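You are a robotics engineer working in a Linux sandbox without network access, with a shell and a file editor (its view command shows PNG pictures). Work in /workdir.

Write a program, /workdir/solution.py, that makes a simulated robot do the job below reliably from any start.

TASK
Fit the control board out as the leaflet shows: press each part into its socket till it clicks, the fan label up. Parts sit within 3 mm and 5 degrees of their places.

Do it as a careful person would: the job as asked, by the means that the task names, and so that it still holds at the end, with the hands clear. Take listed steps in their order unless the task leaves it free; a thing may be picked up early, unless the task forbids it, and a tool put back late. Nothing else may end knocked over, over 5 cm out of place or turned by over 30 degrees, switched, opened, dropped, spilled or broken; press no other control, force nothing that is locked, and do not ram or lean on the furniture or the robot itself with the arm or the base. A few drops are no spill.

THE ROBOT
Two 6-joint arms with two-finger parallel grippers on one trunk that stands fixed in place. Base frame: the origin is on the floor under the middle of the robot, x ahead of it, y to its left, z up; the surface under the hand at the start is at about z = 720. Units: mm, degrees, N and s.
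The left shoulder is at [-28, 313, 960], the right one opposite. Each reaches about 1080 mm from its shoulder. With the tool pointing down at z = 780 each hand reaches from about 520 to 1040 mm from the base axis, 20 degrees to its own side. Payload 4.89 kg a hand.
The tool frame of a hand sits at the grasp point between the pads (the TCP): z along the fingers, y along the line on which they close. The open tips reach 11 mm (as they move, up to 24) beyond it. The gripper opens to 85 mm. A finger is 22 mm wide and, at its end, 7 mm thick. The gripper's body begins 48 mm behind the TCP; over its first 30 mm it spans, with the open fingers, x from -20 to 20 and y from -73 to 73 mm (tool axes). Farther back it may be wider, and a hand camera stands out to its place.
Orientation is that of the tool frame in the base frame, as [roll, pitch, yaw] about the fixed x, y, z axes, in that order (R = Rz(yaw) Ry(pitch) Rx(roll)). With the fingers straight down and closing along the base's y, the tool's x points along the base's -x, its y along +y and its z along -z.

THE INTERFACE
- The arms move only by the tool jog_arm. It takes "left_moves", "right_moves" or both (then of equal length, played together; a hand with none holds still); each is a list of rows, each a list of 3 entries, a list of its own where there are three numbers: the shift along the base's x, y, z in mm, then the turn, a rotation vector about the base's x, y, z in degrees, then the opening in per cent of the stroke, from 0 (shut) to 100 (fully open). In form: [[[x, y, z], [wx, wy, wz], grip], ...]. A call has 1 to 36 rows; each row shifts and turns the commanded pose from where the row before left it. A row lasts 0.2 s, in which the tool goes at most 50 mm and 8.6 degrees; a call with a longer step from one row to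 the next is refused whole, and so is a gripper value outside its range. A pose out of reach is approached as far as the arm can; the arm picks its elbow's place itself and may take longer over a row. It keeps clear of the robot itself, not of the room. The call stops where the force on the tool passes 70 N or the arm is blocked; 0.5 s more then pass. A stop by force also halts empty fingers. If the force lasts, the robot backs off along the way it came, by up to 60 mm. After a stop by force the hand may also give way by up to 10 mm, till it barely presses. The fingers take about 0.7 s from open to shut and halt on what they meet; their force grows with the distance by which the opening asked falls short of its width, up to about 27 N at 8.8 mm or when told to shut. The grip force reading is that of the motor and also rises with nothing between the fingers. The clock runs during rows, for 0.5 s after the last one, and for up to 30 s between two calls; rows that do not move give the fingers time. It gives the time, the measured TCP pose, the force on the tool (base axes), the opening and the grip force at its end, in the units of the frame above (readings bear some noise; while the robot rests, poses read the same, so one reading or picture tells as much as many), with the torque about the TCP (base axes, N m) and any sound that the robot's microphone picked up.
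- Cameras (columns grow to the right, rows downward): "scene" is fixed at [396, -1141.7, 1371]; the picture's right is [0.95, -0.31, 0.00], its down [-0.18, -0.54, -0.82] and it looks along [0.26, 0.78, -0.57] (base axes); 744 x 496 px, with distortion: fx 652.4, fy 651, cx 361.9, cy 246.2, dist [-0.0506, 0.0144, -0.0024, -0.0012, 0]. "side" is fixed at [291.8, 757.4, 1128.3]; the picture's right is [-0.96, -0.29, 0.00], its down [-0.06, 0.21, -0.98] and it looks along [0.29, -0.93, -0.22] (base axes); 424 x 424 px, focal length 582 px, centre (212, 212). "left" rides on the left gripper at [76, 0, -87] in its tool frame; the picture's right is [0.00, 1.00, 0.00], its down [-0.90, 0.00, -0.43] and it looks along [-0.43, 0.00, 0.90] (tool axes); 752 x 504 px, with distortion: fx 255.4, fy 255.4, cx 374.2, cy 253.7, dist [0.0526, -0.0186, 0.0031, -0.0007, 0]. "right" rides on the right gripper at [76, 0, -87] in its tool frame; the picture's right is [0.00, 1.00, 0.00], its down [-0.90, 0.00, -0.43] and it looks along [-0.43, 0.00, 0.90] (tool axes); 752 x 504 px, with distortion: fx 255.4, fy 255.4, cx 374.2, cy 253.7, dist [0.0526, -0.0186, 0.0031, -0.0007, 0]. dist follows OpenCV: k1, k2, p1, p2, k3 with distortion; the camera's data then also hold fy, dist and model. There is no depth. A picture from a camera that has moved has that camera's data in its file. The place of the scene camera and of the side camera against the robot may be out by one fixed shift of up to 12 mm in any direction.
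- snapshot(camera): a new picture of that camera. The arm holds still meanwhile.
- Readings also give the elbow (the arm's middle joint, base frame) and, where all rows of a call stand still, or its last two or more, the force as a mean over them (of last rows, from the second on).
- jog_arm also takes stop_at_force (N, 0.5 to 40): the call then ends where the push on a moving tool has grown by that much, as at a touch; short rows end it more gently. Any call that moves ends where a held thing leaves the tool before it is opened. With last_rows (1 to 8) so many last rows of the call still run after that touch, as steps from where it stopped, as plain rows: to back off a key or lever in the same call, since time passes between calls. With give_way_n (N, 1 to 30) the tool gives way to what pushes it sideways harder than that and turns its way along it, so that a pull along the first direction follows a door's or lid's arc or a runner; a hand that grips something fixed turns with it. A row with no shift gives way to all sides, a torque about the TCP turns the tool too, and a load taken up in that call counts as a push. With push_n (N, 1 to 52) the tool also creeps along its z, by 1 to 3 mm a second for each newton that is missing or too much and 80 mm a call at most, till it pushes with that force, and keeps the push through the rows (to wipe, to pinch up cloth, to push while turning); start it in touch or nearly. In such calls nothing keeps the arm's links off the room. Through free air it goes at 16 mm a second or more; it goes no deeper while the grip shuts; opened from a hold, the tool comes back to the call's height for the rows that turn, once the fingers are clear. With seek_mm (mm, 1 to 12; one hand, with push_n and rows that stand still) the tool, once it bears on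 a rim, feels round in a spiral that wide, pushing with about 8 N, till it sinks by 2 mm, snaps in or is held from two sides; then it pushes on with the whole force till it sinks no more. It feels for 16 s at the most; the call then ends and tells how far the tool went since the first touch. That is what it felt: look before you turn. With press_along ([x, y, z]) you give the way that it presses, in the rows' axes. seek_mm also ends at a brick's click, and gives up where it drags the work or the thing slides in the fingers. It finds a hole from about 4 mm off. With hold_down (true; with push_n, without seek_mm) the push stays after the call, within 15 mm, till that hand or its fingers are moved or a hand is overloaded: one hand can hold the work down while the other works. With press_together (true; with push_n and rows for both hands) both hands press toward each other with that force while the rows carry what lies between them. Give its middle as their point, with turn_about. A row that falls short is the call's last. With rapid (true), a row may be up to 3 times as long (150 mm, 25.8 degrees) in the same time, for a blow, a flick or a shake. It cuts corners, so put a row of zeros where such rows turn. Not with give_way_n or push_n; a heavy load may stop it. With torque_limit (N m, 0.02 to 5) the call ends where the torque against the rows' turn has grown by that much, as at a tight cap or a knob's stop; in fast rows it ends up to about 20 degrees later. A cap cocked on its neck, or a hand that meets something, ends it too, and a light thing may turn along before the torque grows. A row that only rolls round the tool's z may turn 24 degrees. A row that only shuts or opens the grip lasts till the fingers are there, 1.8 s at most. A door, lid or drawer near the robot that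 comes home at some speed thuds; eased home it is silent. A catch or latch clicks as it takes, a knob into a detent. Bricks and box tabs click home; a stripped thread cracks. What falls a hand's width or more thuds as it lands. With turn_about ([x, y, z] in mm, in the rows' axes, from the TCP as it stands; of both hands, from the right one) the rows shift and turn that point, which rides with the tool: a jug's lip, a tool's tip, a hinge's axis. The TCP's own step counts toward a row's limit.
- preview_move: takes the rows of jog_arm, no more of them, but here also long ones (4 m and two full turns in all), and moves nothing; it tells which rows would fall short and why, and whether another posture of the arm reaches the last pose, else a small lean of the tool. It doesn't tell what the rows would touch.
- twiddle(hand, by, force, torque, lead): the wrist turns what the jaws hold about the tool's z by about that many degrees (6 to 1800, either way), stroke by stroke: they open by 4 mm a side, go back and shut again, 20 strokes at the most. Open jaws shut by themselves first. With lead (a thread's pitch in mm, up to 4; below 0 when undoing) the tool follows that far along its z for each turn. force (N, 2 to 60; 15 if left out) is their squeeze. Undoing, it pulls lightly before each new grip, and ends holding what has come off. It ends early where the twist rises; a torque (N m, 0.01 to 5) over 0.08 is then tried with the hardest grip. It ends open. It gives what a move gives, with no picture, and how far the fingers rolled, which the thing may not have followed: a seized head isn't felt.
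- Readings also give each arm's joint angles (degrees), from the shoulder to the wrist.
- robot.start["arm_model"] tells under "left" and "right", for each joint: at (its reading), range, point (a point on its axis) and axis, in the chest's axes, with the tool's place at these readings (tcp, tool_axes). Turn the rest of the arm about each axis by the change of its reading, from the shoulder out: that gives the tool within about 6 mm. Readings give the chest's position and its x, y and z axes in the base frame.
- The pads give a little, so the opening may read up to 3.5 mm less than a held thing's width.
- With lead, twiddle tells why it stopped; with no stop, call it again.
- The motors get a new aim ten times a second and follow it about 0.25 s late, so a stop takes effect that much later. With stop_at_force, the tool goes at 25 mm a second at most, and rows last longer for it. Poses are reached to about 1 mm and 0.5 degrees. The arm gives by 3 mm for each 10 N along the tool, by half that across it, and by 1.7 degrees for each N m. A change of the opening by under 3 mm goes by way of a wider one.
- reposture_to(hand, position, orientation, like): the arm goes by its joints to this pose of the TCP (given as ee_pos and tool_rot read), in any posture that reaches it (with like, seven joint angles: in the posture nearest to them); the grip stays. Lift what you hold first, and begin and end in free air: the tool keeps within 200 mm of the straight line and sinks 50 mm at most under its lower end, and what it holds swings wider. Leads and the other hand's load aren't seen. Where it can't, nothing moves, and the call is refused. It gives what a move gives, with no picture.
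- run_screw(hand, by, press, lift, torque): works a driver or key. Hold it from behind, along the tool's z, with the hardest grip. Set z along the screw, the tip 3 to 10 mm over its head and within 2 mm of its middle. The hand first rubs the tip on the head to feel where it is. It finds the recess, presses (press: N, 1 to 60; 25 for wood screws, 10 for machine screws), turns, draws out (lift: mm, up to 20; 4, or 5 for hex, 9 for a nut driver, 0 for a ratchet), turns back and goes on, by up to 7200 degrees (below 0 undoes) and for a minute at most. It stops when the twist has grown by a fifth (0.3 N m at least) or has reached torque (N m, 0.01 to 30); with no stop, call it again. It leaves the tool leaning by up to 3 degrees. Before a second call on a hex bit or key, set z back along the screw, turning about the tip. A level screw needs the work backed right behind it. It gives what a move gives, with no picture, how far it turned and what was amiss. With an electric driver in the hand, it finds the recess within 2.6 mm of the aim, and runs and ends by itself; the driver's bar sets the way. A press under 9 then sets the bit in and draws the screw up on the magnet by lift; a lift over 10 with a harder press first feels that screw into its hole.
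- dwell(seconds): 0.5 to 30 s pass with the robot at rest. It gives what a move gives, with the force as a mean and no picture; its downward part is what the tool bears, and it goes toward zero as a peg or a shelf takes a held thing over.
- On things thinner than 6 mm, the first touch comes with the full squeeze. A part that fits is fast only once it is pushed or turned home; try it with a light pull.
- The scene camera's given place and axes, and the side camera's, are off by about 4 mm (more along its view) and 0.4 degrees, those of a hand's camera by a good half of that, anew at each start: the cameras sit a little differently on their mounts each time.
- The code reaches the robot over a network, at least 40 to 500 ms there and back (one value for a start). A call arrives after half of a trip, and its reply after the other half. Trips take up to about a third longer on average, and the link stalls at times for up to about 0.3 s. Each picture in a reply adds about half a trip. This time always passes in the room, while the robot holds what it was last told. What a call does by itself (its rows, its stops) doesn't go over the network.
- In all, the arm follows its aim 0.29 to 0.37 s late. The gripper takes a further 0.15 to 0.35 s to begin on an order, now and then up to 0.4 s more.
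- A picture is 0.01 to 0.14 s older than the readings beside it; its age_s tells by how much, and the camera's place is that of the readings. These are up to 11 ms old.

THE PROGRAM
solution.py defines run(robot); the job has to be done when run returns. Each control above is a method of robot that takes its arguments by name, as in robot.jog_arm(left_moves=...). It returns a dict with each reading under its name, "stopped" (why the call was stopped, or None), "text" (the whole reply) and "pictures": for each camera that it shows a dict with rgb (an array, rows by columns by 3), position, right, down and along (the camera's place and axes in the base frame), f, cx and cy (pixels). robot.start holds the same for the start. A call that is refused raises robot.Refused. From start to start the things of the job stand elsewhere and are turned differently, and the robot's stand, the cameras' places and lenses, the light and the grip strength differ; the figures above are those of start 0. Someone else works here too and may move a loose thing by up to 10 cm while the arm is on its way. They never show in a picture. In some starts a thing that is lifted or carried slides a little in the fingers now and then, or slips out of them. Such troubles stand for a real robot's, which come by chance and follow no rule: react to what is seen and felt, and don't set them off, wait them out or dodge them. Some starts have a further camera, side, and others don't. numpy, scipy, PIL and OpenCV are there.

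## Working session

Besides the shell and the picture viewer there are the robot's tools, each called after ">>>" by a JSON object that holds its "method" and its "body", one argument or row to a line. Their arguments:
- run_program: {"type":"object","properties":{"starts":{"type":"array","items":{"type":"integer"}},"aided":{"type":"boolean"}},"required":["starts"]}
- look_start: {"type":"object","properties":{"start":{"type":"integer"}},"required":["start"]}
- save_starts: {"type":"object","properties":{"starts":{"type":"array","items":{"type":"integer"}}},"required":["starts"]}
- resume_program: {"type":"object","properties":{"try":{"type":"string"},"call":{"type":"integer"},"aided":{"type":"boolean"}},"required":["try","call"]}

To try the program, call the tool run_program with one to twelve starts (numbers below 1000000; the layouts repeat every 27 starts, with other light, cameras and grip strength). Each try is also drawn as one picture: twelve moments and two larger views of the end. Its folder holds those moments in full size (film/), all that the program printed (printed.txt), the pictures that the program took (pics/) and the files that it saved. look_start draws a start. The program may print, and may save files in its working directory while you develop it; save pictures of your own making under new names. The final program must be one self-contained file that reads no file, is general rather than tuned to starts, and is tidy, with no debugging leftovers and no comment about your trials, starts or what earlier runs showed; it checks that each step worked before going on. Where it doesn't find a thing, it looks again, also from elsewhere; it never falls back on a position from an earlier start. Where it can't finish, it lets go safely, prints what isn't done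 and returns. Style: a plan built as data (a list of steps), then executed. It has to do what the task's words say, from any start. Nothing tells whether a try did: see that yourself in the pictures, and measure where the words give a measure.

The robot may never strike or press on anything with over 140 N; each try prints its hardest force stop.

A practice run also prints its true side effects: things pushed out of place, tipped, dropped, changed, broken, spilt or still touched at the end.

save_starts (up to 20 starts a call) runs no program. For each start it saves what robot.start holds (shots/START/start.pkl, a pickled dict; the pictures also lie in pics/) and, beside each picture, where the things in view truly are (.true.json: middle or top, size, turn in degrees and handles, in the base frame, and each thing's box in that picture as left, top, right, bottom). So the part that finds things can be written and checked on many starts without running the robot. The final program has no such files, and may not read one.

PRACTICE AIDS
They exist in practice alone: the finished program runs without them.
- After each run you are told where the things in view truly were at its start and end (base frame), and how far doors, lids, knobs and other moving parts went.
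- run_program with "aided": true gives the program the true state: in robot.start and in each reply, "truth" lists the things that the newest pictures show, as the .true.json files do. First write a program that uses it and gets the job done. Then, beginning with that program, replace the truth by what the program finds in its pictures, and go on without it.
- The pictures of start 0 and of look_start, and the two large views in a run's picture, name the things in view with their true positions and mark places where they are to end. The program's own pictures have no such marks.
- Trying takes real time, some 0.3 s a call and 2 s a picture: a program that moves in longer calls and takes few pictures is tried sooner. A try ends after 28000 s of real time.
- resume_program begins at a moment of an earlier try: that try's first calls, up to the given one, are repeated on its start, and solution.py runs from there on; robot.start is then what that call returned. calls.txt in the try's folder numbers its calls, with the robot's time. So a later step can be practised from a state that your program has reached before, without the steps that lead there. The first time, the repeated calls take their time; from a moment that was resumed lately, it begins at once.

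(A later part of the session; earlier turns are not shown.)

```bash
cd /workdir/dev/src; cat 10_base.py 15_shape.py 20_data.py
```

```text
"""Fit out the control board: find each part with the hand camera and press it into its socket.

Lengths are in mm, angles in degrees, forces in N. A pose is a 4 x 4 matrix. The board's frame
lies in the middle of its top face, x along its lettering and y toward the leaflet. A part's
frame lies in the middle of its foot, x along its lettering and z up as it sits in its socket.
"""
from contextlib import suppress
from copy import copy
from dataclasses import dataclass
from functools import cached_property, lru_cache
from heapq import heapify, heappop, heappush
from itertools import product

import cv2
import numpy as np
from scipy.optimize import least_squares
from scipy.spatial import ConvexHull
from scipy.spatial.transform import Rotation

TABLE = 720.0
BOARD_TOP = TABLE + 12.0
X, Y, Z = np.eye(3)


class Setback(Exception):
    """Something did not go as planned, and another try may mend it."""


class Failed(Exception):
    """A step that cannot be done."""


# ------------------------------------------------------------------ geometry

def turn(vector):
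    return Rotation.from_rotvec(vector, degrees=True).as_matrix()


def turn_vector(matrix):
    return Rotation.from_matrix(matrix[:3, :3]).as_rotvec(degrees=True)


def pose(position=(0, 0, 0), axes=np.eye(3)):
    matrix = np.eye(4)
    matrix[:3, :3], matrix[:3, 3] = axes, position
    return matrix


def upright(x, y, z, yaw=0.0):
    return pose((x, y, z), turn(yaw * Z))


def shifted(matrix, shift):
    return pose(matrix[:3, 3] + shift, matrix[:3, :3])


def transform(matrix, points):
    return np.asarray(points, float) @ matrix[:3, :3].T + matrix[:3, 3]


def inverse(matrix):
    return np.linalg.inv(matrix)


def unit(vectors):
    return vectors / (np.linalg.norm(vectors, axis=-1, keepdims=True) + 1e-9)


def wrap(angle):
    return (angle + 180) % 360 - 180


def bearing(vector):
    return np.degrees(np.arctan2(vector[1], vector[0]))


def angle_between(a, b):
    return np.degrees(np.arccos(np.clip(unit(a) @ unit(b), -1, 1)))


def swing(a, b):
    """The shortest turn, as a vector, that takes direction a to direction b."""
    return unit(np.cross(a, b)) * angle_between(a, b)


def distance(a, b):
    return np.linalg.norm(a[:3, 3] - b[:3, 3])


def angle_from(a, b):
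    return np.linalg.norm(turn_vector(a[:3, :3] @ b[:3, :3].T))


def steps(low, high, pitch):
    return np.linspace(low, high, int(np.ceil((high - low) / pitch)) + 1)


def box_points(low, high, pitch):
    """Points on the surface of a box."""
    points = np.array(list(product(*(steps(a, b, pitch) for a, b in zip(low, high)))))
    return points[np.any(np.isclose(points, low) | np.isclose(points, high), axis=1)]


def box(low, high, frame=np.eye(4)):
    """A box between two corners in a frame, as the pose of its middle and its half sizes."""
    return frame @ pose(np.add(low, high) / 2), np.subtract(high, low) / 2


def gaps(points, boxes):
    """How far each point is from the nearest box; below zero inside."""
    frames, halves = map(np.array, zip(*boxes))
    beyond = np.abs((points - frames[:, None, :3, 3]) @ frames[:, :3, :3]) - halves[:, None]
    return (np.linalg.norm(np.maximum(beyond, 0), axis=-1) + np.minimum(beyond.max(-1), 0)).min(0)


# ------------------------------------------------------------------ shapes

@dataclass
class Solid:
    """An upright convex prism of one colour."""
    outline: np.ndarray
    low: float
    high: float
    colour: str

    @cached_property
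    def sides(self):
        runs = np.roll(self.outline, -1, 0) - self.outline
        return np.c_[unit(runs[:, ::-1] * (1, -1)), np.zeros(len(runs))]

    @cached_property
    def planes(self):
        offsets = (self.sides[:, :2] * self.outline).sum(1)
        return np.r_[self.sides, [Z, -Z]], np.r_[offsets, self.high, -self.low]

    @cached_property
    def corners(self):
        return np.array([(x, y, z) for z in (self.low, self.high) for x, y in self.outline])

    def holds(self, points):
        normals, offsets = self.planes
        return (points @ normals.T < offsets).all(-1)

    def blocks(self, points, directions):
        """For each direction and point: does the ray from the point meet this solid?"""
        normals, offsets = self.planes
        speed = (directions @ normals.T + 1e-6)[:, None].astype(np.float32)
        times = (offsets - points @ normals.T).astype(np.float32) / speed
        enter = np.where(speed < 0, times, 0).max(-1)
        return np.maximum(enter, 0) < np.where(speed > 0, times, np.inf).min(-1)

    def faces(self, pitch):
        """Points spread over the surface, each with its normal and its share of the area."""
        def cells(low, high):
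            borders = steps(low, high, pitch)
            return (borders[1:] + borders[:-1]) / 2, borders[1] - borders[0]

        (xs, wide), (ys, deep) = (cells(*span) for span in zip(self.outline.min(0), self.outline.max(0)))
        for x, y in product(xs, ys):
            if self.holds(np.array([x, y, (self.low + self.high) / 2])):
                yield (x, y, self.high), Z, wide * deep
                yield (x, y, self.low), -Z, wide * deep
        zs, tall = cells(self.low, self.high)
        for a, b, side in zip(self.outline, np.roll(self.outline, -1, 0), self.sides):
            runs, long = cells(0, np.linalg.norm(b - a))
            for run, z in product(runs, zs if tall > 0.5 else []):
                yield (*(a + run * unit(b - a)), z), side, long * tall

    def edges(self, pitch):
        """Points along the edges, each with the normals of its two faces and its share of the length."""
        def line(a, b, one, other):
            count = int(np.ceil(np.linalg.norm(b - a) / pitch))
            for share in (np.arange(count) + 0.5) / count:
                yield a + share * (b - a), one, other, np.linalg.norm(b - a) / count

        lower, upper = np.split(self.corners, 2)
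        for k, side in enumerate(self.sides):
            following = (k + 1) % len(self.sides)
            yield from line(upper[k], upper[following], Z, side)
            if self.high - self.low > 0.5:
                yield from line(lower[k], lower[following], -Z, side)
                yield from line(lower[k], upper[k], self.sides[k - 1], side)


def block(xs, ys, zs, colour):
    """A box; a single number in place of a span stands for that width about the middle."""
    (left, right), (front, back) = (np.multiply(s, (-0.5, 0.5)) if np.isscalar(s) else s for s in (xs, ys))
    return Solid(np.array([(left, front), (right, front), (right, back), (left, back)], float), *zs, colour)


def drum(radius, zs, colour, middle=(0, 0)):
    angles = np.linspace(0, 2 * np.pi, 24 if radius > 5 else 8, endpoint=False)
    return Solid(middle + radius * np.c_[np.cos(angles), np.sin(angles)], *zs, colour)


def spread(count):
    """Directions spread evenly over the sphere."""
    height, angle = np.linspace(1, -1, 2 * count + 1)[1::2], 2.39996 * np.arange(count)
    return np.c_[np.sqrt(1 - height ** 2)[:, None] * np.c_[np.cos(angle), np.sin(angle)], height]


SIGHT_LINES = spread(500)


class Shape:
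    """Sample points on the faces and edges of some solids, and from where each can be seen."""

    def __init__(self, solids):
        faces = [(*face, solid.colour) for solid in solids for face in solid.faces(3.5)]
        edges = [edge for solid in solids if solid.colour != "gold" for edge in solid.edges(3.0)]
        faces = [f for f in faces if not any(s.holds(f[0] + 0.05 * f[1]) for s in solids)]
        edges = [e for e in edges if not any(s.holds(e[0] + 0.05 * (e[1] + e[2])) for s in solids)]
        self.points, self.normals, self.areas, self.colours = map(np.array, zip(*faces))
        self.edges, self.one, self.other, self.lengths = map(np.array, zip(*edges))
        self.tangents = unit(np.cross(self.one, self.other))
        self.sharp = (self.one * self.other).sum(1) < 0.5
        self.corners = np.concatenate([solid.corners for solid in solids])
        self.middle = (self.corners.min(0) + self.corners.max(0)) / 2
        self.radius = np.linalg.norm(self.corners - self.middle, axis=1).max()
        lifted = np.r_[self.points + 0.1 * self.normals, self.edges + 0.1 * (self.one + self.other)]
        hidden = np.any([solid.blocks(lifted, SIGHT_LINES) for solid in solids], 0)
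        self.face_seen, self.edge_seen = np.split(~hidden, [len(self.points)], 1)

    def weights(self, eyes):
        """How much each face point and each edge point shows from eyes given in the shape's frame."""
        toward = unit(eyes - self.middle)
        nearest = (toward @ SIGHT_LINES.T).argmax(1)

        def facing(normals, points):
            heights = eyes @ normals.T - (normals * points).sum(1)
            return heights / np.linalg.norm(eyes - self.middle, axis=1)[:, None]

        faces = np.maximum(facing(self.normals, self.points), 0) * self.areas * self.face_seen[nearest]
        one, other = facing(self.one, self.edges), facing(self.other, self.edges)
        border = (one > 0) != (other > 0)
        crease = (np.minimum(one, other) > 0) & self.sharp
        shortening = np.sqrt(np.maximum(1 - (toward @ self.tangents.T) ** 2, 0))
        return faces, (border + 0.4 * crease) * self.lengths * shortening * self.edge_seen[nearest]


# ------------------------------------------------------------------ the parts and the board

@dataclass(eq=False)
class Kind:
    """One kind of part."""
    name: str
    solids: list
    colours: tuple
    marks: tuple = ()
    fold: int = 1
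    lying: float = 0.0
    pins: tuple = ()
    jaws: tuple = (0, 90, 180, 270)

    @cached_property
    def pieces(self):
        """The body and its rows of pins, each on a black strip."""
        layers = [(1.2, (5.7, self.solids[0].low), "black"), (0.4, (0, 5.7), "gold")]
        return self.solids + [block(length, (y - half, y + half), zs, colour)
                              for (length, y), (half, zs, colour) in product(self.pins, layers)]

    @cached_property
    def shape(self):
        return Shape(self.pieces)

    @property
    def corners(self):
        return self.shape.corners

    @property
    def usual(self):
        """The axes of such a part as it is laid out on the table."""
        return turn(self.lying * X)

    @cached_property
    def rests(self):
        """The ways in which it may rest on the table: its axes, and the angle that it takes to topple it."""
        volumes = [cv2.contourArea(s.outline.astype(np.float32)) * (s.high - s.low) for s in self.solids]
        weight = np.average([s.corners.mean(0) for s in self.solids], 0, volumes)
        planes = np.unique(ConvexHull(self.corners).equations.round(4), axis=0)
        downs, heights = planes[:, :3], -planes[:, 3] - planes[:, :3] @ weight
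        cosines = np.clip(downs @ downs.T, -1, 1)
        to_edge = (heights - cosines * heights[:, None]) / (np.sqrt(1 - cosines ** 2) + 1e-9)
        margins = np.degrees(np.arctan2(np.where(cosines < 0.999, to_edge, np.inf).min(1), heights))
        apart = (lambda a, b: abs(a[2] - b[2]) > 0.3) if self.round else (lambda a, b: a @ b < 0.9)
        rests = []
        for k in np.argsort(-margins):
            if margins[k] > -4 and all(apart(axes[2], -downs[k]) for axes, _ in rests):
                rests.append((turn(swing(downs[k] + 1e-6 * Y, -Z)), margins[k]))
        return rests

    @cached_property
    def surface(self):
        return [np.array(column) for column in zip(*(face for solid in self.solids for face in solid.faces(1.3)))]

    @property
    def round(self):
        return len(self.solids[0].outline) > 4


PLATE = (8.2, 9.6)
CONTROLLER = Kind("controller", [block(50, 26, PLATE, "blue"), block((-11.5, 14.5), 20, (9.6, 19), "grey"),
                                 block((-25.5, -13.5), 12, (9.6, 18), "grey"),
                                 block((16.5, 22.5), 8, (9.6, 12), "black")], ("blue",), pins=[(40, -10.2), (30, 10.2)])
DRIVER = Kind("motor driver", [block(24, 22, PLATE, "red"), block(20, 13, (9.6, 12.5), "red"),
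                               *[block((x - 0.7, x + 0.7), 13, (12.5, 23), "red") for x in np.linspace(-9.3, 9.3, 6)],
                               drum(1.7, (9.6, 11), "grey", (-8.5, -8.5))], ("red",),
              marks=[("", (-10.2, -6.8), (-10.2, -6.8), 11)], pins=[(21, -7.6), (13, 7.6)])
RELAY = Kind("relay", [block(24, 19, (8.4, 25), "blue")], ("blue",),
             marks=[("12 V", (-6, 6), (1.2, 5.6), 25), ("10 A", (-6, 6), (-5.3, -0.9), 25)],
             pins=[(17, -6), (10, 6)])
PLUG = Kind("terminal plug", [block(22, 16, (7.5, 22), "green"), block(19.5, 10, (0, 7.5), "green")], ("green",), fold=2)
FUSE = Kind("fuse", [block(28.5, 9, (8, 28), "yellow"), block((-12, -3.5), 1.2, (0, 8), "grey"),
                     block((3.5, 12), 1.2, (0, 8), "grey")], ("yellow",), fold=2, lying=90)
DISPLAY = Kind("display", [block(44, 30, PLATE, "blue"), block(42, 24, (9.6, 19), "black")], ("black", "blue"),
               marks=[("J1 J2 J3", (-14.5, 14.5), (0.7, 5.2), 19)], pins=[(31, -11), (15, 11)])
RADIO = Kind("radio", [block(24, 20, PLATE, "purple"), block(18, 16, (9.6, 19), "purple")], ("purple",),
             marks=[("RF", (-5, 5), (-2.8, 3), 19)], pins=[(18, -6), (10, 6)])
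BUZZER = Kind("buzzer", [drum(11, (8.2, 21), "black"), drum(1.7, (21, 21.1), "grey")], ("black",), fold=2,
              pins=[(11, -5.2), (11, 5.2)], jaws=np.arange(11.25, 360, 22.5))
KNOB = Kind("knob", [drum(9.8, (0, 16.9), "grey"), drum(9.4, (16.9, 17), "white"),
                     drum(3.2, (-0.1, 0), "black")], ("white",), fold=12, jaws=np.arange(0, 360, 30))
FAN = Kind("fan", [block(50, 50, (0, 14), "black"), drum(8, (14, 14.1), "white")], ("black",), fold=4)

BOARD_MIDDLE, BOARD_HALF = np.array([-6.0, 0.0]), np.array([125.0, 80.0])
OUTLINES = [(-104, 56, 25.6, 20.9), (-62, 56, 25.6, 20.9), (-10, 54, 27.8, 17.8), (30, 54, 27.8, 17.8),
            (70, 54, 27.8, 17.8), (-84, 4, 45.8, 28.9), (-10, 6, 28.1, 24.3), (30, 6, 28.1, 24.3),
            (70, 6, 28.1, 24.3), (104, 8, 20.3, 19.0), (-94, -48, 38.2, 30.9), (-2, -50, 25.6, 20.8),
            (44, -50, 31.8, 8.9), (90, -50, 31.8, 8.9)]


POSTS = [(30 + x, 6 + y) for x, y in product((-20, 20), repeat=2)]
SLOT_TOP, SHAFT_TOP, POST_TOP = 8.0, 19.0, 39.0

# The board with all that stands on it, and the things round it, as boxes in the board's frame.
BOARD_BOXES = [box((-137, -86, -12), (125, 86, -8)), box((-131, -80, -8), (119, 80, 0)),
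               box((-50, -56, 0), (-38, -44, 7)), box((-47, -53, 0), (-41, -47, SHAFT_TOP)),
               *[box((x - 2.5, y - 2.5, 0), (x + 2.5, y + 2.5, POST_TOP)) for x, y in POSTS],
               *[box((x - w / 2, y - d / 2, 0), (x + w / 2, y + d / 2, SLOT_TOP)) for x, y, w, d in OUTLINES]]
LEAFLET_SLOPE = pose((0, 149, -12), turn(-30 * X))
LEAFLETS = [box((-218, 0, 0), (207, 200, 320), LEAFLET_SLOPE), box((-820, 0, 0), (-388, 200, 320), LEAFLET_SLOPE)]
NEIGHBOURS = [box((-212, 60, -12), (-162, 123, 0)), box((-447, -88, -12), (-354, 4, 13)),
              box((-400, -147, -12), (-370, -115, 13)), box((-372, 60, -12), (-346, 95, 8)),
              box((-700, 35, -12), (-402, 150, 120)), box((-700, -220, -12), (-470, 35, 120)), *LEAFLETS]


@dataclass
class Step:
    """One part to fit: where its foot ends up on the board, and how high the way in begins."""
    socket: str
    kind: Kind
    place: tuple
    entry: float = SLOT_TOP


PLAN = [Step("MCU", CONTROLLER, (-84, 4, 1.5)),
        Step("J1", DRIVER, (-10, 6, 1.5)), Step("J2", DRIVER, (30, 6, 1.5)), Step("J3", DRIVER, (70, 6, 1.5)),
        Step("K1", RELAY, (-104, 56, 1.2)), Step("K2", RELAY, (-62, 56, 1.2)),
        Step("M1", PLUG, (-10, 54, 0.3)), Step("M2", PLUG, (30, 54, 0.3)), Step("M3", PLUG, (70, 54, 0.3)),
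        Step("F1", FUSE, (44, -50, 0.5)), Step("F2", FUSE, (90, -50, 0.5)),
        Step("LCD", DISPLAY, (-94, -48, 1.0)),
        Step("RF", RADIO, (-2, -50, 1.0)),
        Step("BZ", BUZZER, (104, 8, 1.5)),
        Step("the shaft", KNOB, (-44, -50, 7.5), SHAFT_TOP),
        Step("the posts", FAN, (30, 6, 30), POST_TOP)]
```

```bash
cd /workdir/dev/src; cat 30_hand.py 40_view.py 50_board.py
```

```text
# ------------------------------------------------------------------ the hand and the arm

STROKE = 85.0
DOWN = np.diag([-1.0, 1.0, -1.0])
CAMERA_PLACE = (76, 0, -87)
PALM = (-20, -68, -95), (20, 68, -53)
SHOULDER = np.array([60.0, -420.0, 960.0])
WRIST_LENGTH, WRIST_LINK, WRIST_OFFSET, ARM_LENGTH = 242.0, 100.0, 133.0, 812.0


def tool_axes(yaw, tilt=0.0):
    """The tool pointing down, or tilted toward the bearing yaw, with its camera trailing."""
    return turn(yaw * Z) @ turn(-tilt * Y) @ DOWN


def tip_reach(opening):
    """How far the finger tips stand out beyond the tool's centre."""
    return min(24.0, np.sqrt(57.15 ** 2 - (opening / 2 - 4.9) ** 2) - 32.0)


def finger_boxes(opening):
    """Each finger with its links, as the corners of boxes in the tool's frame."""
    half, tip = opening / 2, tip_reach(opening)
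    finger = [((-11, half, tip - 38), (11, half + 7.5, tip)),
              ((-8, half + 7, tip - 38), (8, half + 12.5, tip - 9)),
              ((-14, half - 1, tip - 45), (14, half + 22, tip - 35)),
              ((-19, half - 1, tip - 58), (19, half + 32, tip - 43)),
              ((-19, half - 1, tip - 78), (19, half / 2 + 50, tip - 58))]
    return finger + [((a[0], -b[1], a[2]), (b[0], -a[1], b[2])) for a, b in finger]


@lru_cache(maxsize=None)
def hand_points(opening):
    """Points on the hand in the tool's frame, and the room that each needs round it."""
    pieces = [(*corners, pitch, room) for corners, (pitch, room)
              in zip(finger_boxes(opening), [(5.5, 0), (7, 0), (12, 1), (14, 2), (20, 2)] * 2)]
    pieces += [(*PALM, 23, 3),
               ((62, -17, -125), (98, 17, -83), 14, 5), ((-58, -25, -135), (-30, 25, -82), 18, 5)]
    points = [box_points(low, high, pitch) for low, high, pitch, _ in pieces]
    rooms = [np.full(len(p), piece[3]) for p, piece in zip(points, pieces)]
    column = np.outer(steps(-WRIST_LENGTH, -115, 20), Z)
    return np.concatenate(points + [column]), np.concatenate(rooms + [np.full(len(column), 50)])


def arm_posture(tool):
    """The shoulder's pan, the wrist's roll and points along the wrist, from the hand to the forearm."""
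    wrist = transform(tool, (0, 0, -WRIST_LENGTH))
    out = wrist - SHOULDER
    pan = bearing(out) - np.degrees(np.arcsin(min(1, WRIST_OFFSET / np.hypot(*out[:2]))))
    across = turn(pan * Z) @ Y
    link = unit(np.cross(tool[:3, 2], across))
    roll = np.degrees(np.arctan2(link @ tool[:3, 1], -link @ tool[:3, 0]))
    shares = np.array([(0, 0), (0.5, 0), (1, 0), (1, 0.5), (1, 1)])
    return pan, roll, wrist - shares @ [WRIST_LINK * link, WRIST_OFFSET * across]


def reachable(tool):
    _, roll, (wrist, *_, forearm) = arm_posture(tool)
    return (wrist[0] > 290 and np.hypot(*(wrist - SHOULDER)[:2]) > 290 and abs(roll) < 170
            and 170 < np.linalg.norm(forearm - SHOULDER) < ARM_LENGTH)


def height_over_table(tool, opening):
    points, rooms = hand_points(round(opening))
    return (points @ tool[2, :3] - rooms).min() + tool[2, 3] - TABLE


def clearance(tool, opening, boxes):
    """The least gap between the hand or the wrist and the table or the boxes; -1 out of reach."""
    if not reachable(tool):
        return -1.0
    points, rooms = hand_points(round(opening))
    joints = arm_posture(tool)[2]
    points, rooms = np.r_[transform(tool, points), joints], np.r_[rooms, np.full(len(joints), 80)]
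    near = [(frame, half) for frame, half in boxes
            if np.linalg.norm(frame[:3, 3] - tool[:3, 3]) < 170 + 1.5 * np.linalg.norm(half)]
    free = np.minimum(gaps(points, near), points[:, 2] - TABLE) if near else points[:, 2] - TABLE
    return (free - rooms).min()


def tilt_of(tool):
    return angle_between(tool[:3, 2], -Z)


def backed(tool, length):
    return tool @ pose(-length * Z)


def lean_and_yaw(tool):
    """A tool's orientation as a lean from straight down and a yaw within the wrist's range."""
    lean = swing(-Z, tool[:3, 2])
    yaw = bearing((turn(-lean) @ tool[:3, :3] @ DOWN)[:, 0])
    pan, roll = arm_posture(tool)[:2]
    return np.r_[lean, pan - roll + wrap(yaw - pan + roll)]


def way(start, end, pace):
    """The poses of a straight move that eases in and out."""
    a, b = lean_and_yaw(start), lean_and_yaw(end)
    length = max(distance(start, end) / pace, np.linalg.norm(b - a) / 6.5, 1e-3)
    count = int(np.ceil(length)) + (2 if length > 1 else 0)
    weights = np.minimum(np.minimum(np.arange(1, count + 1), np.arange(count, 0, -1)) / 2.5, 1)
    poses = []
    for share in np.cumsum(weights) / weights.sum():
        angles = a + share * (b - a)
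        poses.append(pose(start[:3, 3] + share * (end - start)[:3, 3],
                          turn(angles[:3]) @ tool_axes(angles[3])))
    return poses


class Arm:
    """One arm: its newest readings and its moves."""

    def __init__(self, robot, side):
        self.robot, self.side, self.reading = robot, side, robot.start
        self.opening, self.clicks = STROKE, 0

    @property
    def tool(self):
        angles = self.reading[self.side + "_tool_rot"]
        return pose(self.reading[self.side + "_ee_pos"],
                    Rotation.from_euler("xyz", angles, degrees=True).as_matrix())

    @property
    def width(self):
        return self.reading[self.side + "_grip_width"]

    def follow(self, poses, rest=1, **options):
        """Go through the poses, one a row. Tells whether the move ran to its end."""
        grip = float(np.clip(100 * self.opening / STROKE, 0, 100))
        poses = [self.tool] + poses
        rows = [[(b - a)[:3, 3].tolist(), turn_vector(b @ inverse(a)).tolist(), grip]
                for a, b in zip(poses, poses[1:])] + [[[0, 0, 0], [0, 0, 0], grip]] * rest
        for first in range(0, len(rows), 36):
            moves = {self.side + "_moves": rows[first:first + 36]}
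            try:
                self.reading = self.robot.jog_arm(**moves, **options)
            except self.robot.Refused as refusal:
                raise Setback(f"a move was refused ({refusal})") from refusal
            self.clicks += "snap" in self.reading["text"].partition("heard:")[2]
            if self.reading["stopped"]:
                return False
        return True

    def move(self, *goals, pace=45.0, rest=1, **options):
        starts = (self.tool,) + goals
        poses = [p for a, b in zip(starts, goals) for p in way(a, b, pace)]
        return self.follow(poses, rest, **options)

    def settle(self, goal):
        """Work off what a move has left over sideways."""
        for _ in range(3):
            off = (goal - self.tool)[:3, 3] * (1, 1, 0)
            if np.linalg.norm(off) > 0.8:
                self.follow([shifted(self.tool, 0.6 * off)], rest=0)

    def set_opening(self, opening):
        self.opening = opening
        self.follow([], rest=3)


# ------------------------------------------------------------------ pictures

HUES = {"red": (0, 12, 0.6), "purple": (63, 14, 0.45), "blue": (120, 9, 0.42),
        "green": (215, 6, 0.5), "yellow": (281, 9, 0.7)}
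COLOURS = [*HUES, "black", "grey", "white", "gold"]


def ramp(values, zero, one):
    return np.clip((values - zero) / (one - zero), 0, 1)


def sample(image, pixels):
    """An image's values between its pixels."""
    flat = np.asarray(pixels, np.float32).reshape(-1, 2)
    padded = np.zeros((-(-len(flat) // 1024) * 1024, 2), np.float32)
    padded[:len(flat)] = flat
    values = cv2.remap(image, padded.reshape(-1, 1024, 2), None, cv2.INTER_LINEAR)
    return values.reshape((-1,) + image.shape[2:])[:len(flat)].reshape(pixels.shape[:-1] + image.shape[2:])


def camera_pose(picture):
    left, _, right = np.linalg.svd([picture["right"], picture["down"], picture["along"]])
    return pose(picture["position"], (left @ right).T)


class View:
    """A picture of the hand camera, with the hand as it stood."""

    def __init__(self, picture, tool, opening, mount, grey, screens):
        self.rgb, self.tool, self.opening, self.grey = picture["rgb"], tool, opening, grey
        self.given, self.screens = camera_pose(picture), screens
        self.focal = np.array([picture["f"], picture.get("fy", picture["f"])])
        self.centre = np.array([picture["cx"], picture["cy"]])
        self.distortion = np.array(picture.get("dist", np.zeros(5)), float)
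        self.contrasts = {}
        self.remount(mount)

    def remount(self, mount):
        """Correct the camera's given place by a shift and a turn in its own axes."""
        self.camera = self.given @ pose(mount[:3], turn(mount[3:]))
        self.eye = self.camera[:3, 3]

    def project(self, points):
        local = (points - self.eye) @ self.camera[:3, :3]
        x, y = (np.clip(local[..., k] / np.maximum(local[..., 2], 1), -1.7, 1.7) for k in (0, 1))
        k1, k2, p1, p2, k3 = self.distortion
        r2 = np.minimum(x * x + y * y, 3.4)
        gain = 1 + r2 * (k1 + r2 * (k2 + r2 * k3))
        return self.centre + self.focal * np.stack([x * gain + 2 * p1 * x * y + p2 * (r2 + 2 * x * x),
                                                    y * gain + 2 * p2 * x * y + p1 * (r2 + 2 * y * y)], -1)

    def scale(self, point):
        """Pixels per mm at a point."""
        return self.focal[0] / max((point - self.eye) @ self.camera[:3, 2], 1)

    def rectify(self, image, frame, half, pitch):
        """The image as laid onto the xy plane of a frame, and the points that its pixels show."""
        xs, ys = (np.arange(-h, h + pitch / 2, pitch) for h in half)
        points = transform(frame, np.stack(np.meshgrid(xs, ys, [0]), -1)[:, :, 0])
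        return sample(image, self.project(points)), points

    @cached_property
    def rays(self):
        """The directions, in the camera's axes, of the picture's pixels taken two by two."""
        rows, columns = np.mgrid[:self.rgb.shape[0]:2, :self.rgb.shape[1]:2] + 0.5
        distorted = (np.dstack([columns, rows]) - self.centre) / self.focal
        flat = cv2.undistortPoints(distorted.reshape(-1, 1, 2), np.eye(3), self.distortion)
        return np.float32([*flat[:, 0].T.reshape(2, *rows.shape), np.ones_like(rows)])

    def clear_of(self, boxes):
        """1 where none of some boxes stands between the camera and the table, else 0."""
        table = (self.eye[2] - TABLE) / np.maximum(-np.tensordot(self.camera[2, :3], self.rays, 1), 1e-3)
        clear = np.ones(table.shape, np.uint8)
        for frame, half in boxes:
            local = inverse(frame) @ self.camera
            speed = np.tensordot(local[:3, :3], self.rays, 1) + 1e-9
            times = [(wall - local[:3, 3])[:, None, None] / speed for wall in (-half, half)]
            enter, leave = np.minimum(*times).max(0), np.maximum(*times).min(0)
            clear[np.maximum(enter, 0) < np.minimum(leave, table)] = 0
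        clear = cv2.resize(clear, self.rgb.shape[1::-1], interpolation=cv2.INTER_NEAREST)
        return cv2.erode(clear, np.ones((3, 3), np.uint8))

    @cached_property
    def free(self):
        """1 where the picture shows the bench, 0 where the hand or a screen is in the way."""
        hand = [box(*corners, self.tool) for corners in finger_boxes(self.opening) + [PALM]]
        return np.pad(self.clear_of(hand + self.screens)[4:-4, 4:-4], 4).astype(np.float32)

    def without(self, parts):
        """This view less the patches of colour that some parts account for."""
        likeness, view = self.likeness.copy(), copy(self)
        view.likeness = likeness
        for colour in {colour for part in parts for colour in part.kind.colours}:
            bodies = [part.body for part in parts if colour in part.kind.colours]
            likeness[COLOURS.index(colour)] *= self.clear_of(bodies)
        return view

    @cached_property
    def colour(self):
        """The picture as shares of the table's grey, which takes out the colour cast."""
        return (cv2.GaussianBlur(self.rgb.astype(np.float32), (0, 0), 0.5) + 4) / np.float32(self.grey)

    @cached_property
    def likeness(self):
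        """For each name in COLOURS, how well each pixel fits it, from 0 to 255."""
        red, green, blue = np.moveaxis(np.log(self.colour), -1, 0)
        light = np.maximum(np.maximum(red, green), blue)
        strength, hue = np.hypot(red - green, blue - green), np.degrees(np.arctan2(blue - green, red - green))
        around = np.log((cv2.medianBlur(self.rgb.max(-1), 61) + 4.0) / max(self.grey))
        maps = {name: ramp(strength, 0.3 * full, full) * ramp(np.abs(wrap(hue - middle)), 2.5 * width, width)
                for name, (middle, width, full) in HUES.items()}
        maps["black"] = ramp(light, -0.45, -0.85) * ramp(strength, 0.5, 0.25)
        maps["grey"] = ramp(light, -1.0, -0.6) * ramp(strength, 0.25, 0.1)
        maps["white"] = ramp(light - around, 0.02, 0.15) * ramp(strength, 0.16, 0.09)
        warmth = np.minimum(red, green) - blue
        glints = ramp(cv2.morphologyEx(warmth, cv2.MORPH_TOPHAT, np.ones((13, 13), np.uint8)), 0.06, 0.2)
        maps["gold"] = cv2.dilate(glints * ramp(warmth, 0.08, 0.22), np.ones((3, 3), np.uint8))
        return np.array([255 * maps[name] for name in COLOURS]).astype(np.uint8)

    def contrast(self, blur):
        """The products xx, xy and yy of the picture's slopes, as means over its colours."""
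        if blur not in self.contrasts:
            image = np.log(self.colour + 0.08)
            dx, dy = (cv2.Scharr(image, -1, k, 1 - k, scale=1 / 32) for k in (1, 0))
            products = np.stack([(dx * dx).mean(-1), (dx * dy).mean(-1), (dy * dy).mean(-1)], -1)
            self.contrasts[blur] = cv2.GaussianBlur(products, (0, 0), blur) if blur else products
        return self.contrasts[blur]


# ------------------------------------------------------------------ finding the board

def outline_points():
    """Points on the white outlines printed round the sockets, and the lines' directions."""
    points, directions = [], []
    for x, y, width, depth in OUTLINES:
        for side in (-0.5, 0.5):
            for share in np.linspace(-0.4, 0.4, int(width / 2)):
                points.append((x + share * width, y + side * depth, 0))
                directions.append(X)
            for share in np.linspace(-0.4, 0.4, int(depth / 2)):
                points.append((x + side * width, y + share * depth, 0))
                directions.append(Y)
    return np.array(points), np.array(directions)


OUTLINE_POINTS, OUTLINE_DIRECTIONS = outline_points()


def spot_board(view):
    """The rough pose of the green plate of the board's size, or None."""
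    red, green, blue = np.moveaxis(cv2.GaussianBlur(view.rgb, (0, 0), 0.8) + 4.0, -1, 0)
    is_green = ((green > 1.25 * red) & (green > 1.1 * blue)) * view.free
    plan, points = view.rectify(is_green, upright(700, -400, BOARD_TOP), (500, 600), 2)
    plan = cv2.morphologyEx((plan > 0.5).astype(np.uint8), cv2.MORPH_CLOSE, np.ones((5, 5), np.uint8))
    contours = cv2.findContours(plan, cv2.RETR_EXTERNAL, cv2.CHAIN_APPROX_SIMPLE)[0]
    cv2.drawContours(plan, contours, -1, 1, cv2.FILLED)
    best, board = 0.6, None
    grid = np.stack(np.meshgrid(*[np.arange(-180, 181, 2.0)] * 2), -1)
    for yaw in np.arange(-150, -29, 2.0):
        outside = (np.abs(grid @ turn(yaw * Z)[:2, :2] - BOARD_MIDDLE) - BOARD_HALF).max(-1)
        inner, rim = outside < 0, (outside > 0) & (outside < 16)
        match = cv2.filter2D(plan.astype(np.float32), -1, inner / inner.sum() - 1.5 * rim / rim.sum())
        _, value, _, (column, row) = cv2.minMaxLoc(match)
        if value > best:
            best, board = value, upright(*points[row, column], yaw)
    return board


def table_grey(view, board):
    """The colour of the bare table in front of the mat and beside it."""
    spots = [(x, y, TABLE - BOARD_TOP) for x, y in product(range(-200, 400, 15), range(-300, 150, 15))
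             if x > 275 or y < -225]
    pixels = view.project(transform(board, spots))
    return np.median(sample(view.rgb, pixels[sample(view.free, pixels) > 0.99]), 0) + 4


def find_outlines(view, board, reach):
    """Which outline points show within some pixels of their place, where, and the lines' normals."""
    points = transform(board, OUTLINE_POINTS)
    pixels = view.project(points)
    along = unit(view.project(transform(board, OUTLINE_POINTS + 0.2 * OUTLINE_DIRECTIONS)) - pixels)
    normal = along[:, ::-1] * (1, -1)
    offsets = np.arange(-reach - 2, reach + 2.01, 0.25)
    lines = pixels[:, None] + offsets[:, None] * normal[:, None]
    red = np.ascontiguousarray(view.colour[..., 0])
    profile = np.log(sum(sample(red, lines + k * along[:, None]) for k in (-1, 0, 1)) + 1e-3)
    ridge = profile[:, 8:-8] - np.maximum(profile[:, :-16], profile[:, 16:])
    peak = (2 * profile[:, 8:-8] - profile[:, :-16] - profile[:, 16:] - 9 * (ridge < 0.15)).argmax(1)
    seen = ((ridge[np.arange(len(peak)), peak] > 0.2) & (peak > 0) & (peak < ridge.shape[1] - 1)
            & (sample(view.free, pixels) > 0.99))
    return seen, (pixels + offsets[8:-8][peak, None] * normal)[seen], normal[seen]


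def align_outlines(view, board):
    """The pose near a rough one at which most of the outlines lie on thin white lines."""
    red = np.log(view.colour[..., 0])
    lines = np.clip(cv2.morphologyEx(red, cv2.MORPH_TOPHAT, np.ones((5, 5), np.uint8)), 0, 0.6)
    lines = cv2.GaussianBlur(lines * view.free, (0, 0), 1)
    shifts = np.array(list(product(steps(-12, 12, 1), steps(-12, 12, 1), [0])))
    best, found = -1, board
    for yaw in steps(-4, 4, 0.5):
        turned = board @ upright(0, 0, 0, yaw)
        points = transform(turned, OUTLINE_POINTS[::2]) + shifts[:, None]
        scores = sample(lines, view.project(points)).mean(1)
        if scores.max() > best:
            best, found = scores.max(), shifted(turned, shifts[scores.argmax()])
    return found


def fit_board(views, board, mount):
    """Fit the board's pose and the camera's mount to the outlines in several views.

    Also gives, for each view, the share of the outline points found at their places.
    """
    def apply(x):
        for view in views:
            view.remount(x[3:])
        return board @ upright(x[0], x[1], 0, x[2])

    def misses(x):
        points = transform(apply(x), OUTLINE_POINTS)
        return [((view.project(points[seen]) - pixels) * normal).sum(1)
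                for view, (seen, pixels, normal) in zip(views, found)]

    x, prior = np.r_[0, 0, 0, mount], np.repeat([0.02, 0.2, 1.0], 3)
    found = [find_outlines(view, align_outlines(view, board), 3) for view in views]
    for tolerance, reach in ((1.5, 3), (0.6, 2), (0.3, 2), (0.3, 2)):
        x = least_squares(lambda x: np.concatenate(misses(x) + [prior * x]), x,
                          loss="cauchy", f_scale=tolerance).x
        found = [find_outlines(view, apply(x), reach) for view in views]
    return apply(x), x[3:], [(np.abs(miss) < 0.6).sum() / len(OUTLINE_POINTS) for miss in misses(x)]
```

```bash
cd /workdir/dev/src; cat 60_match.py 65_find.py 70_grip.py
```

```text
# ------------------------------------------------------------------ matching a part to pictures

def draw(weights, count):
    """For each row of weights, so many indices, spread in proportion to the weights."""
    sums = np.cumsum(weights + 1e-9, 1)
    rows = np.arange(len(weights))[:, None]
    picks = np.searchsorted((sums / sums[:, -1:] + rows).ravel(), (np.arange(count) + 0.5) / count + rows)
    return picks - rows * weights.shape[1]


class Probe:
    """The points at which a shape, in each of some poses, is compared with one view."""

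    def __init__(self, shape, poses, view, count):
        self.view, self.weight = view, view.scale(poses[0, :3, 3])
        eyes = np.einsum("nji,nj->ni", poses[:, :3, :3], view.eye - poses[:, :3, 3])
        faces, edges = shape.weights(eyes)
        colours = np.array([COLOURS.index(name) for name in shape.colours])
        for colour in set(colours):
            faces[:, colours == colour] /= np.sqrt(faces[:, colours == colour].sum(1, keepdims=True) + 20)
        face, edge = draw(faces, count), draw(edges, count)
        self.points = np.concatenate([shape.points[face], shape.edges[edge]], 1)
        self.colours = colours[face]
        pixels = self.pixels(poses)
        ahead = view.project(place_all(poses, shape.edges[edge] + 0.2 * shape.tangents[edge]))
        self.along = unit(ahead - pixels[:, count:]).astype(np.float32)[:, None]
        self.free = sample(view.free, pixels)[:, None]

    def pixels(self, poses):
        return self.view.project(place_all(poses, self.points)).astype(np.float32)

    def scores(self, pixels, blur):
        """The fit of the colours and of the edges, by pose and shift, and how much they count."""
        view, (on_faces, on_edges) = self.view, np.split(pixels, 2, -2)
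        height, width = view.free.shape
        on_faces = on_faces + np.stack([0 * self.colours, height * self.colours], -1)[:, None].astype(np.float32)
        colour = sample(view.likeness.reshape(-1, width), on_faces) / np.float32(255)
        xx, xy, yy = np.moveaxis(sample(view.contrast(blur), on_edges), -1, 0)
        dx, dy = np.moveaxis(self.along, -1, 0)
        along = np.maximum(dx * dx * xx + 2 * dx * dy * xy + dy * dy * yy, 0)
        step = np.maximum(np.sqrt(np.maximum(xx + yy - along, 0)) - 1.5 * np.sqrt(along), 0)
        fits = [(value * free).sum(-1) / (free.sum(-1) + 2)
                for value, free in zip((colour, step / (step + 0.05)), np.split(self.free, 2, -1))]
        return *fits, self.weight * self.free.mean(-1)


def place_all(poses, points):
    return points @ poses[:, :3, :3].transpose(0, 2, 1) + poses[:, None, :3, 3]


def combine(results):
    """One score from several views' results: colours and edges both have to fit."""
    total = sum(share for _, _, share in results) + 0.08
    colour, edges = (sum(result[k] * result[2] for result in results) / total for k in (0, 1))
    return np.sqrt((0.15 + 0.85 * colour) * edges)


def coarse_search(shape, poses, shifts, views, count):
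    """The best few of some poses, each at its best shift."""
    middle, scores = transform(poses[0], shape.middle), []
    for batch in np.array_split(poses, 1 + len(poses) * len(shifts) // 8000):
        results = []
        for view in views:
            probe = Probe(shape, batch, view, 40)
            moves = (view.project(middle + shifts) - view.project(middle)).astype(np.float32)
            results.append(probe.scores(probe.pixels(batch)[:, None] + moves[:, None], 1.2))
        scores.append(combine(results))
    scores, best = np.concatenate(scores), []
    for k in np.argsort(-scores.max(1)):
        if all(np.trace(poses[k, :3, :3] @ other[:3, :3].T) < 2.7 for other in best):
            best.append(shifted(poses[k], shifts[scores[k].argmax()]))
            if len(best) == count:
                break
    return best


def refine(shape, start, views, spreads, rounds=7):
    """Improve a pose by trying ever smaller changes. Gives the pose and its score.

    Each row of spreads is one way in which it may change: a shift and a turn about its middle.
    """
    chance, best = np.random.default_rng(0), start
    for k in range(rounds):
        changes = chance.normal(size=(25 * len(spreads), len(spreads))) @ spreads * 0.62 ** k
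        changes = np.r_[changes, -changes]
        probes = [Probe(shape, best[None], view, 100) for view in views]
        tried = changed(best, shape.middle, changes)
        scores = combine([p.scores(p.pixels(tried)[:, None], 1.2 if k < 2 else 0) for p in probes])[:, 0]
        leaders = np.argsort(-scores)[:len(scores) // 16]
        best = changed(best, shape.middle, changes[leaders].mean(0, keepdims=True))[0]
    return best, score(shape, best, views)


def changed(start, middle, changes):
    turns, pivot = turn(changes[:, 3:]), transform(start, middle)
    poses = np.tile(start, (len(changes), 1, 1))
    poses[:, :3, :3] = turns @ start[:3, :3]
    poses[:, :3, 3] = pivot + turns @ (start[:3, 3] - pivot) + changes[:, :3]
    return poses


def score(shape, where, views):
    probes = [Probe(shape, where[None], view, 100) for view in views]
    return combine([p.scores(p.pixels(where[None])[:, None], 0) for p in probes])[0, 0]


ON_TABLE = np.diag([1.5, 1.5, 0, 0, 0, 5.0])[[0, 1, 5]]
ANY_WAY = np.diag([1.5, 1.5, 1.5, 6.0, 6.0, 6.0])


# ------------------------------------------------------------------ finding parts

def clearness(view, point):
    """How large and how little aslant a view shows a point and its surroundings."""
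    ring = point + 14 * np.array([X, -X, Y, -Y, 0 * Z])
    sight = view.eye - point
    return sample(view.free, view.project(ring)).mean() ** 3 * sight[2] / (sight @ sight)


def best_views(views, point):
    ranked = sorted(views, key=lambda view: -clearness(view, point))[:3]
    return [view for view in ranked if clearness(view, point) >= 0.35 * clearness(ranked[0], point)]


def colour_spots(kind, colours, views, middle, reach, heights):
    """Points where the views agree on a patch of some colours, the clearest first."""
    layers, places = [], []
    images = [view.likeness[[COLOURS.index(colour) for colour in colours]].max(0) for view in views]
    for height in heights:
        total = weight = 0
        level = pose((*middle[:2], TABLE + height))
        for view, image in zip(views, images):
            both, points = view.rectify(np.dstack([image / np.float32(255), view.free]), level, (reach, reach), 2.5)
            sight = view.eye - points
            worth = both[..., 1] * (sight[..., 2] / (sight ** 2).sum(-1)) ** 2
            total, weight = total + worth * both[..., 0], weight + worth
        layers.append(cv2.GaussianBlur(total / (weight + 1e-6), (0, 0), kind.shape.radius / 8))
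        places.append(points)
    layers, places = np.array(layers), np.array(places)
    top = cv2.dilate(layers.max(0), np.ones((9, 9), np.uint8))
    peaks = (layers >= top) & (layers > 0.12)
    return places[peaks][np.argsort(-layers[peaks])]


def resting(kind, point, axes):
    """The pose of a part that rests on the table with its middle over a point."""
    middle = axes @ kind.shape.middle
    return pose((point[0] - middle[0], point[1] - middle[1], TABLE - (kind.corners @ axes[2]).min()), axes)


def settled(kind, axes):
    """The axes that a part let go with some axes falls back to."""
    up = max((rest[2] for rest, _ in kind.rests), key=lambda up: up @ axes[2])
    return turn(swing(axes @ up, Z)) @ axes


def best_of(matches):
    return max(matches, key=lambda match: match[1])


def match_resting(kind, point, views, rests):
    """The best pose near a point for a part that rests on the table in one of some ways, and its score."""
    poses = np.array([resting(kind, point, turn(yaw * Z) @ axes) for axes in rests
                      for yaw in ([0] if kind.round and axes[2, 2] > 0.99 else range(0, 360, 10))])
    reach = max(10, 0.7 * kind.shape.radius)
    shifts = np.array(list(product(steps(-reach, reach, 2), steps(-reach, reach, 2), [0])))
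    starts = coarse_search(kind.shape, poses, shifts, views, 3 + len(rests))
    return best_of(refine(kind.shape, start, views, ON_TABLE) for start in starts)


def match_tumbled(kind, point, views):
    """The best pose near a point for a part that may lie in any way and on anything, and its score."""
    spins = [0] if kind.round else np.arange(0, 360 / kind.fold, 18.0)
    axes = [turn(swing(Z, top)) @ turn(spin * Z) for top, spin in product(spread(120), spins)]
    poses = np.array([pose(point - a @ kind.shape.middle, a) for a in axes])
    reach = max(6, 0.35 * kind.shape.radius)
    shifts = np.array(list(product(steps(-reach, reach, 3), steps(-reach, reach, 3), steps(-6, 6, 4))))
    starts = coarse_search(kind.shape, poses, shifts, views, 10)
    rough = sorted((refine(kind.shape, s, views, ANY_WAY, 4) for s in starts), key=lambda found: -found[1])
    return best_of(refine(kind.shape, s, views, ANY_WAY) for s, _ in rough[:3])


def ink(text, xs, ys, points):
    """How much of a mark's ink lies at some points of its face; a mark without text is a dot."""
    canvas = np.zeros((200, 600), np.float32)
    if text:
        cv2.putText(canvas, text, (20, 120), cv2.FONT_HERSHEY_SIMPLEX, 3, 1, 13)
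    else:
        cv2.circle(canvas, (100, 100), 30, 1, cv2.FILLED)
    left, top, width, height = cv2.boundingRect(canvas.astype(np.uint8))
    columns = left + width * (points[:, 0] - xs[0]) / (xs[1] - xs[0])
    rows = top + height * (ys[1] - points[:, 1]) / (ys[1] - ys[0])
    return sample(cv2.GaussianBlur(canvas, (0, 0), 6), np.c_[columns, rows])


def mark_evidence(kind, where, views):
    """Above zero where the views show the part's marks as this pose would have them."""
    evidence = 0.0
    for (text, xs, ys, height), view in product(kind.marks, views):
        points = np.array(list(product(steps(xs[0] - 1, xs[1] + 1, 0.4), steps(ys[0] - 1, ys[1] + 1, 0.4), [height])))
        sight = unit(transform(inverse(where), view.eye) - points.mean(0))
        pixels = view.project(transform(where, points))
        hidden = np.any([solid.blocks(points + 0.1 * Z, sight[None])[0] for solid in kind.solids], 0)
        if hidden.mean() > 0.3 or sample(view.free, pixels).mean() < 0.9:
            continue
        palest, model = np.ascontiguousarray(view.colour.min(-1)), ink(text, xs, ys, points)
        shifts = np.array(list(product((-0.6, 0, 0.6), repeat=2))) * view.scale(where[:3, 3])
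        fit = max(np.corrcoef(model, sample(palest, pixels + shift))[0, 1] for shift in shifts)
        evidence += (fit - 0.4) * sight[2] * view.scale(where[:3, 3]) ** 2
    return evidence


def read_marks(kind, where, views):
    """Of a pose and the same turned half round, the one that the marks speak for, and how clearly."""
    if not kind.marks:
        return where, np.inf
    turned = where @ upright(0, 0, 0, 180)
    lead = mark_evidence(kind, where, views) - mark_evidence(kind, turned, views)
    return (where if lead >= 0 else turned), abs(lead)


def pin_yaw(kind, where, views):
    """The pose of a round part turned so that its pins lie on the gold in some low views."""
    pins = np.array([(x, y, z) for length, y in kind.pins for x in np.linspace(-0.5, 0.5, 5) * length
                     for z in (0.7, 1.5, 2.3, 3.1, 3.9)])
    golds = [np.log(view.colour[..., 0] / view.colour[..., 2]) for view in views]

    def gold_at(yaw):
        turned, total = where @ upright(0, 0, 0, yaw), 0
        for view, gold in zip(views, golds):
            sight = unit(transform(inverse(turned), view.eye) - 2 * Z)
            seen = ~kind.solids[0].blocks(pins, sight[None])[0]
            total += sample(gold, view.project(transform(turned, pins[seen]))).mean()
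        return total

    yaws = np.arange(0, 180, 1.0)
    return where @ upright(0, 0, 0, yaws[np.argmax([gold_at(yaw) for yaw in yaws])])


# ------------------------------------------------------------------ ways to hold a part

MAX_TILT = 58.0
HOVER = 55.0


@dataclass(eq=False)
class Grip:
    """The tool's pose in a part's frame, the width between the pads, and how poor the hold is."""
    tool: np.ndarray
    width: float
    cost: float
    flat: bool

    @cached_property
    def tilt(self):
        return tilt_of(self.tool)


def find_grips(kind, across, approach, flat):
    """The holds with the jaws closing across one direction: flat on two faces, or on whatever stands out."""
    points, normals, areas = kind.surface
    touched = np.abs(normals @ across) > (0.9 if flat else 0.1)
    axes = np.c_[np.cross(across, approach), across, approach]
    (x, y, z), off_axis = (points[touched] @ axes).T, points[touched] @ np.cross(across, Z)
    depths = np.arange(z.min() + 4, min(z.max() + 3, z.min() + 32), 1.2)
    for side, depth in product((0, -4, 4, -9, 9), depths):
        middle = kind.shape.middle @ axes[:, 0] + side
        near = (np.abs(x - middle) < 12) & (z < depth + 1.7)
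        under = (np.abs(x - middle) < (11 if flat else 9)) & (z < depth) & (z > depth - 37)
        if not under.any():
            continue
        low, high, give = y[near].min(), y[near].max(), 0.4 if flat else 1.0
        patches = under & (y < low + give), under & (y > high - give)
        area = min(areas[touched][patch].sum() for patch in patches)
        if area > (12 if flat else 8):
            centre = axes @ (middle, (low + high) / 2, depth - tip_reach(high - low))
            if flat:
                off = 0.2 * np.mean([abs(off_axis[patch].mean()) for patch in patches]) + 0.2 * abs(low + high)
            else:
                off = 0.2 * abs(x[patches[0]].mean() - x[patches[1]].mean())
            yield Grip(pose(centre, axes), high - low, 25 / np.sqrt(min(area, 220)) + 0.1 * abs(side) + off, flat)


@lru_cache(maxsize=None)
def grips_from(kind, jaw, pitch):
    across = turn(jaw * Z) @ X
    return list(find_grips(kind, across, turn(pitch * across) @ -Z, True))


def flat_grips(kind, where, limit=180):
    """The flat holds on a part in a pose that keep off the table and within an angle of the part's own axis."""
    for jaw, pitch in product(kind.jaws, np.arange(-172.5, 181, 7.5)):
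        approach = where[:3, :3] @ turn(jaw * Z) @ turn(pitch * X) @ -Z
        if abs(pitch) <= limit and angle_between(approach, -Z) < MAX_TILT:
            yield from (grip for grip in grips_from(kind, jaw, pitch) if fits_over_table(where, grip))


def pinches(kind, where):
    """Holds from all round, good enough to lift a part out of a tight spot as it lies."""
    tools = [where[:3, :3].T @ tool_axes(yaw, tilt) for yaw, tilt in product(range(0, 360, 10), range(-45, 46, 15))]
    return [grip for axes in tools for grip in find_grips(kind, axes[:, 1], axes[:, 2], False)
            if fits_over_table(where, grip)]


def cheapest(options, *checks):
    """The cheapest of some (cost, option) pairs to pass all checks, or None.

    A check gives an added cost and what becomes of the option, or None.
    """
    queue = [(cost, k, 0, option) for k, (cost, option) in enumerate(options)]
    heapify(queue)
    while queue:
        cost, k, passed, option = heappop(queue)
        if passed == len(checks):
            return cost, option
        if found := checks[passed](option):
            heappush(queue, (cost + found[0], k, passed + 1, found[1]))
    return None


def crowding(tools, opening, boxes, result):
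    """The cost of the hand's being short of room in some poses, with a result; None if it has none."""
    gap = np.inf
    for tool in tools:
        gap = min(gap, clearance(tool, opening, boxes))
        if gap < 0.8:
            return None
    return 0.6 * max(0.0, 3.5 - gap), result


def fits_over_table(where, grip):
    tool = where @ grip.tool
    return -tool[2, 2] > np.cos(np.radians(MAX_TILT)) and height_over_table(tool, grip.width) > 0.8


def best_grip(where, grips, boxes, onward):
    """Of (cost, grip) pairs, the best for a part in a pose, and the opening before it.

    onward gives the cost and the way of going on with a grip, or None.
    """
    def room(grip):
        tools = [backed(where @ grip.tool, back) for back in (0, 12, 28, HOVER)]
        openings = [(cost, grip.width + play) for cost, play in ((0, 13), (0.7, 7), (2.5, 4.5))]
        return (crowding(tools, grip.width + 4.5, boxes, None)
                and cheapest(openings, lambda opening: crowding(tools, opening, boxes, (grip, opening))))

    def effort(tool):
        return 0.05 * tilt_of(tool) + 0.003 * abs(arm_posture(tool)[1])

    options = [(cost + grip.cost + effort(where @ grip.tool), grip) for cost, grip in grips]
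    return cheapest(options, room, lambda taken: (further := onward(taken[0])) and (further[0], taken))


@lru_cache(maxsize=None)
def ways_down(kind, grip):
    """How a part so held can be put on the table: a cost, its axes, and whether it then rests as usual.

    It may be let go leaning a little, as long as it falls back onto that face.
    """
    across, ways = grip.tool[:3, 1], []
    for axes, margin in kind.rests:
        if margin < 5 or axes[2, 2] < -0.5 or abs(axes[2] @ across) > 0.3:
            continue
        axes = turn(swing(axes @ across, axes @ across * (1, 1, 0))) @ axes
        usual, raising = abs(axes[2] @ kind.usual[2]) > 0.99, unit(swing(axes @ grip.tool[:3, 2], -Z))
        for lean in np.arange(0, min(0.6 * margin, 19), 6):
            rest = resting(kind, (0, 0), turn(lean * raising) @ axes)
            if fits_over_table(rest, grip):
                height = transform(rest, kind.shape.middle)[2] - TABLE
                cost = 0.3 * lean + 0.05 * tilt_of(rest @ grip.tool) + (0 if usual else 10 + 0.3 * height + 20 / margin)
                ways.append((cost, rest[:3, :3], usual))
                break
    return ways
```

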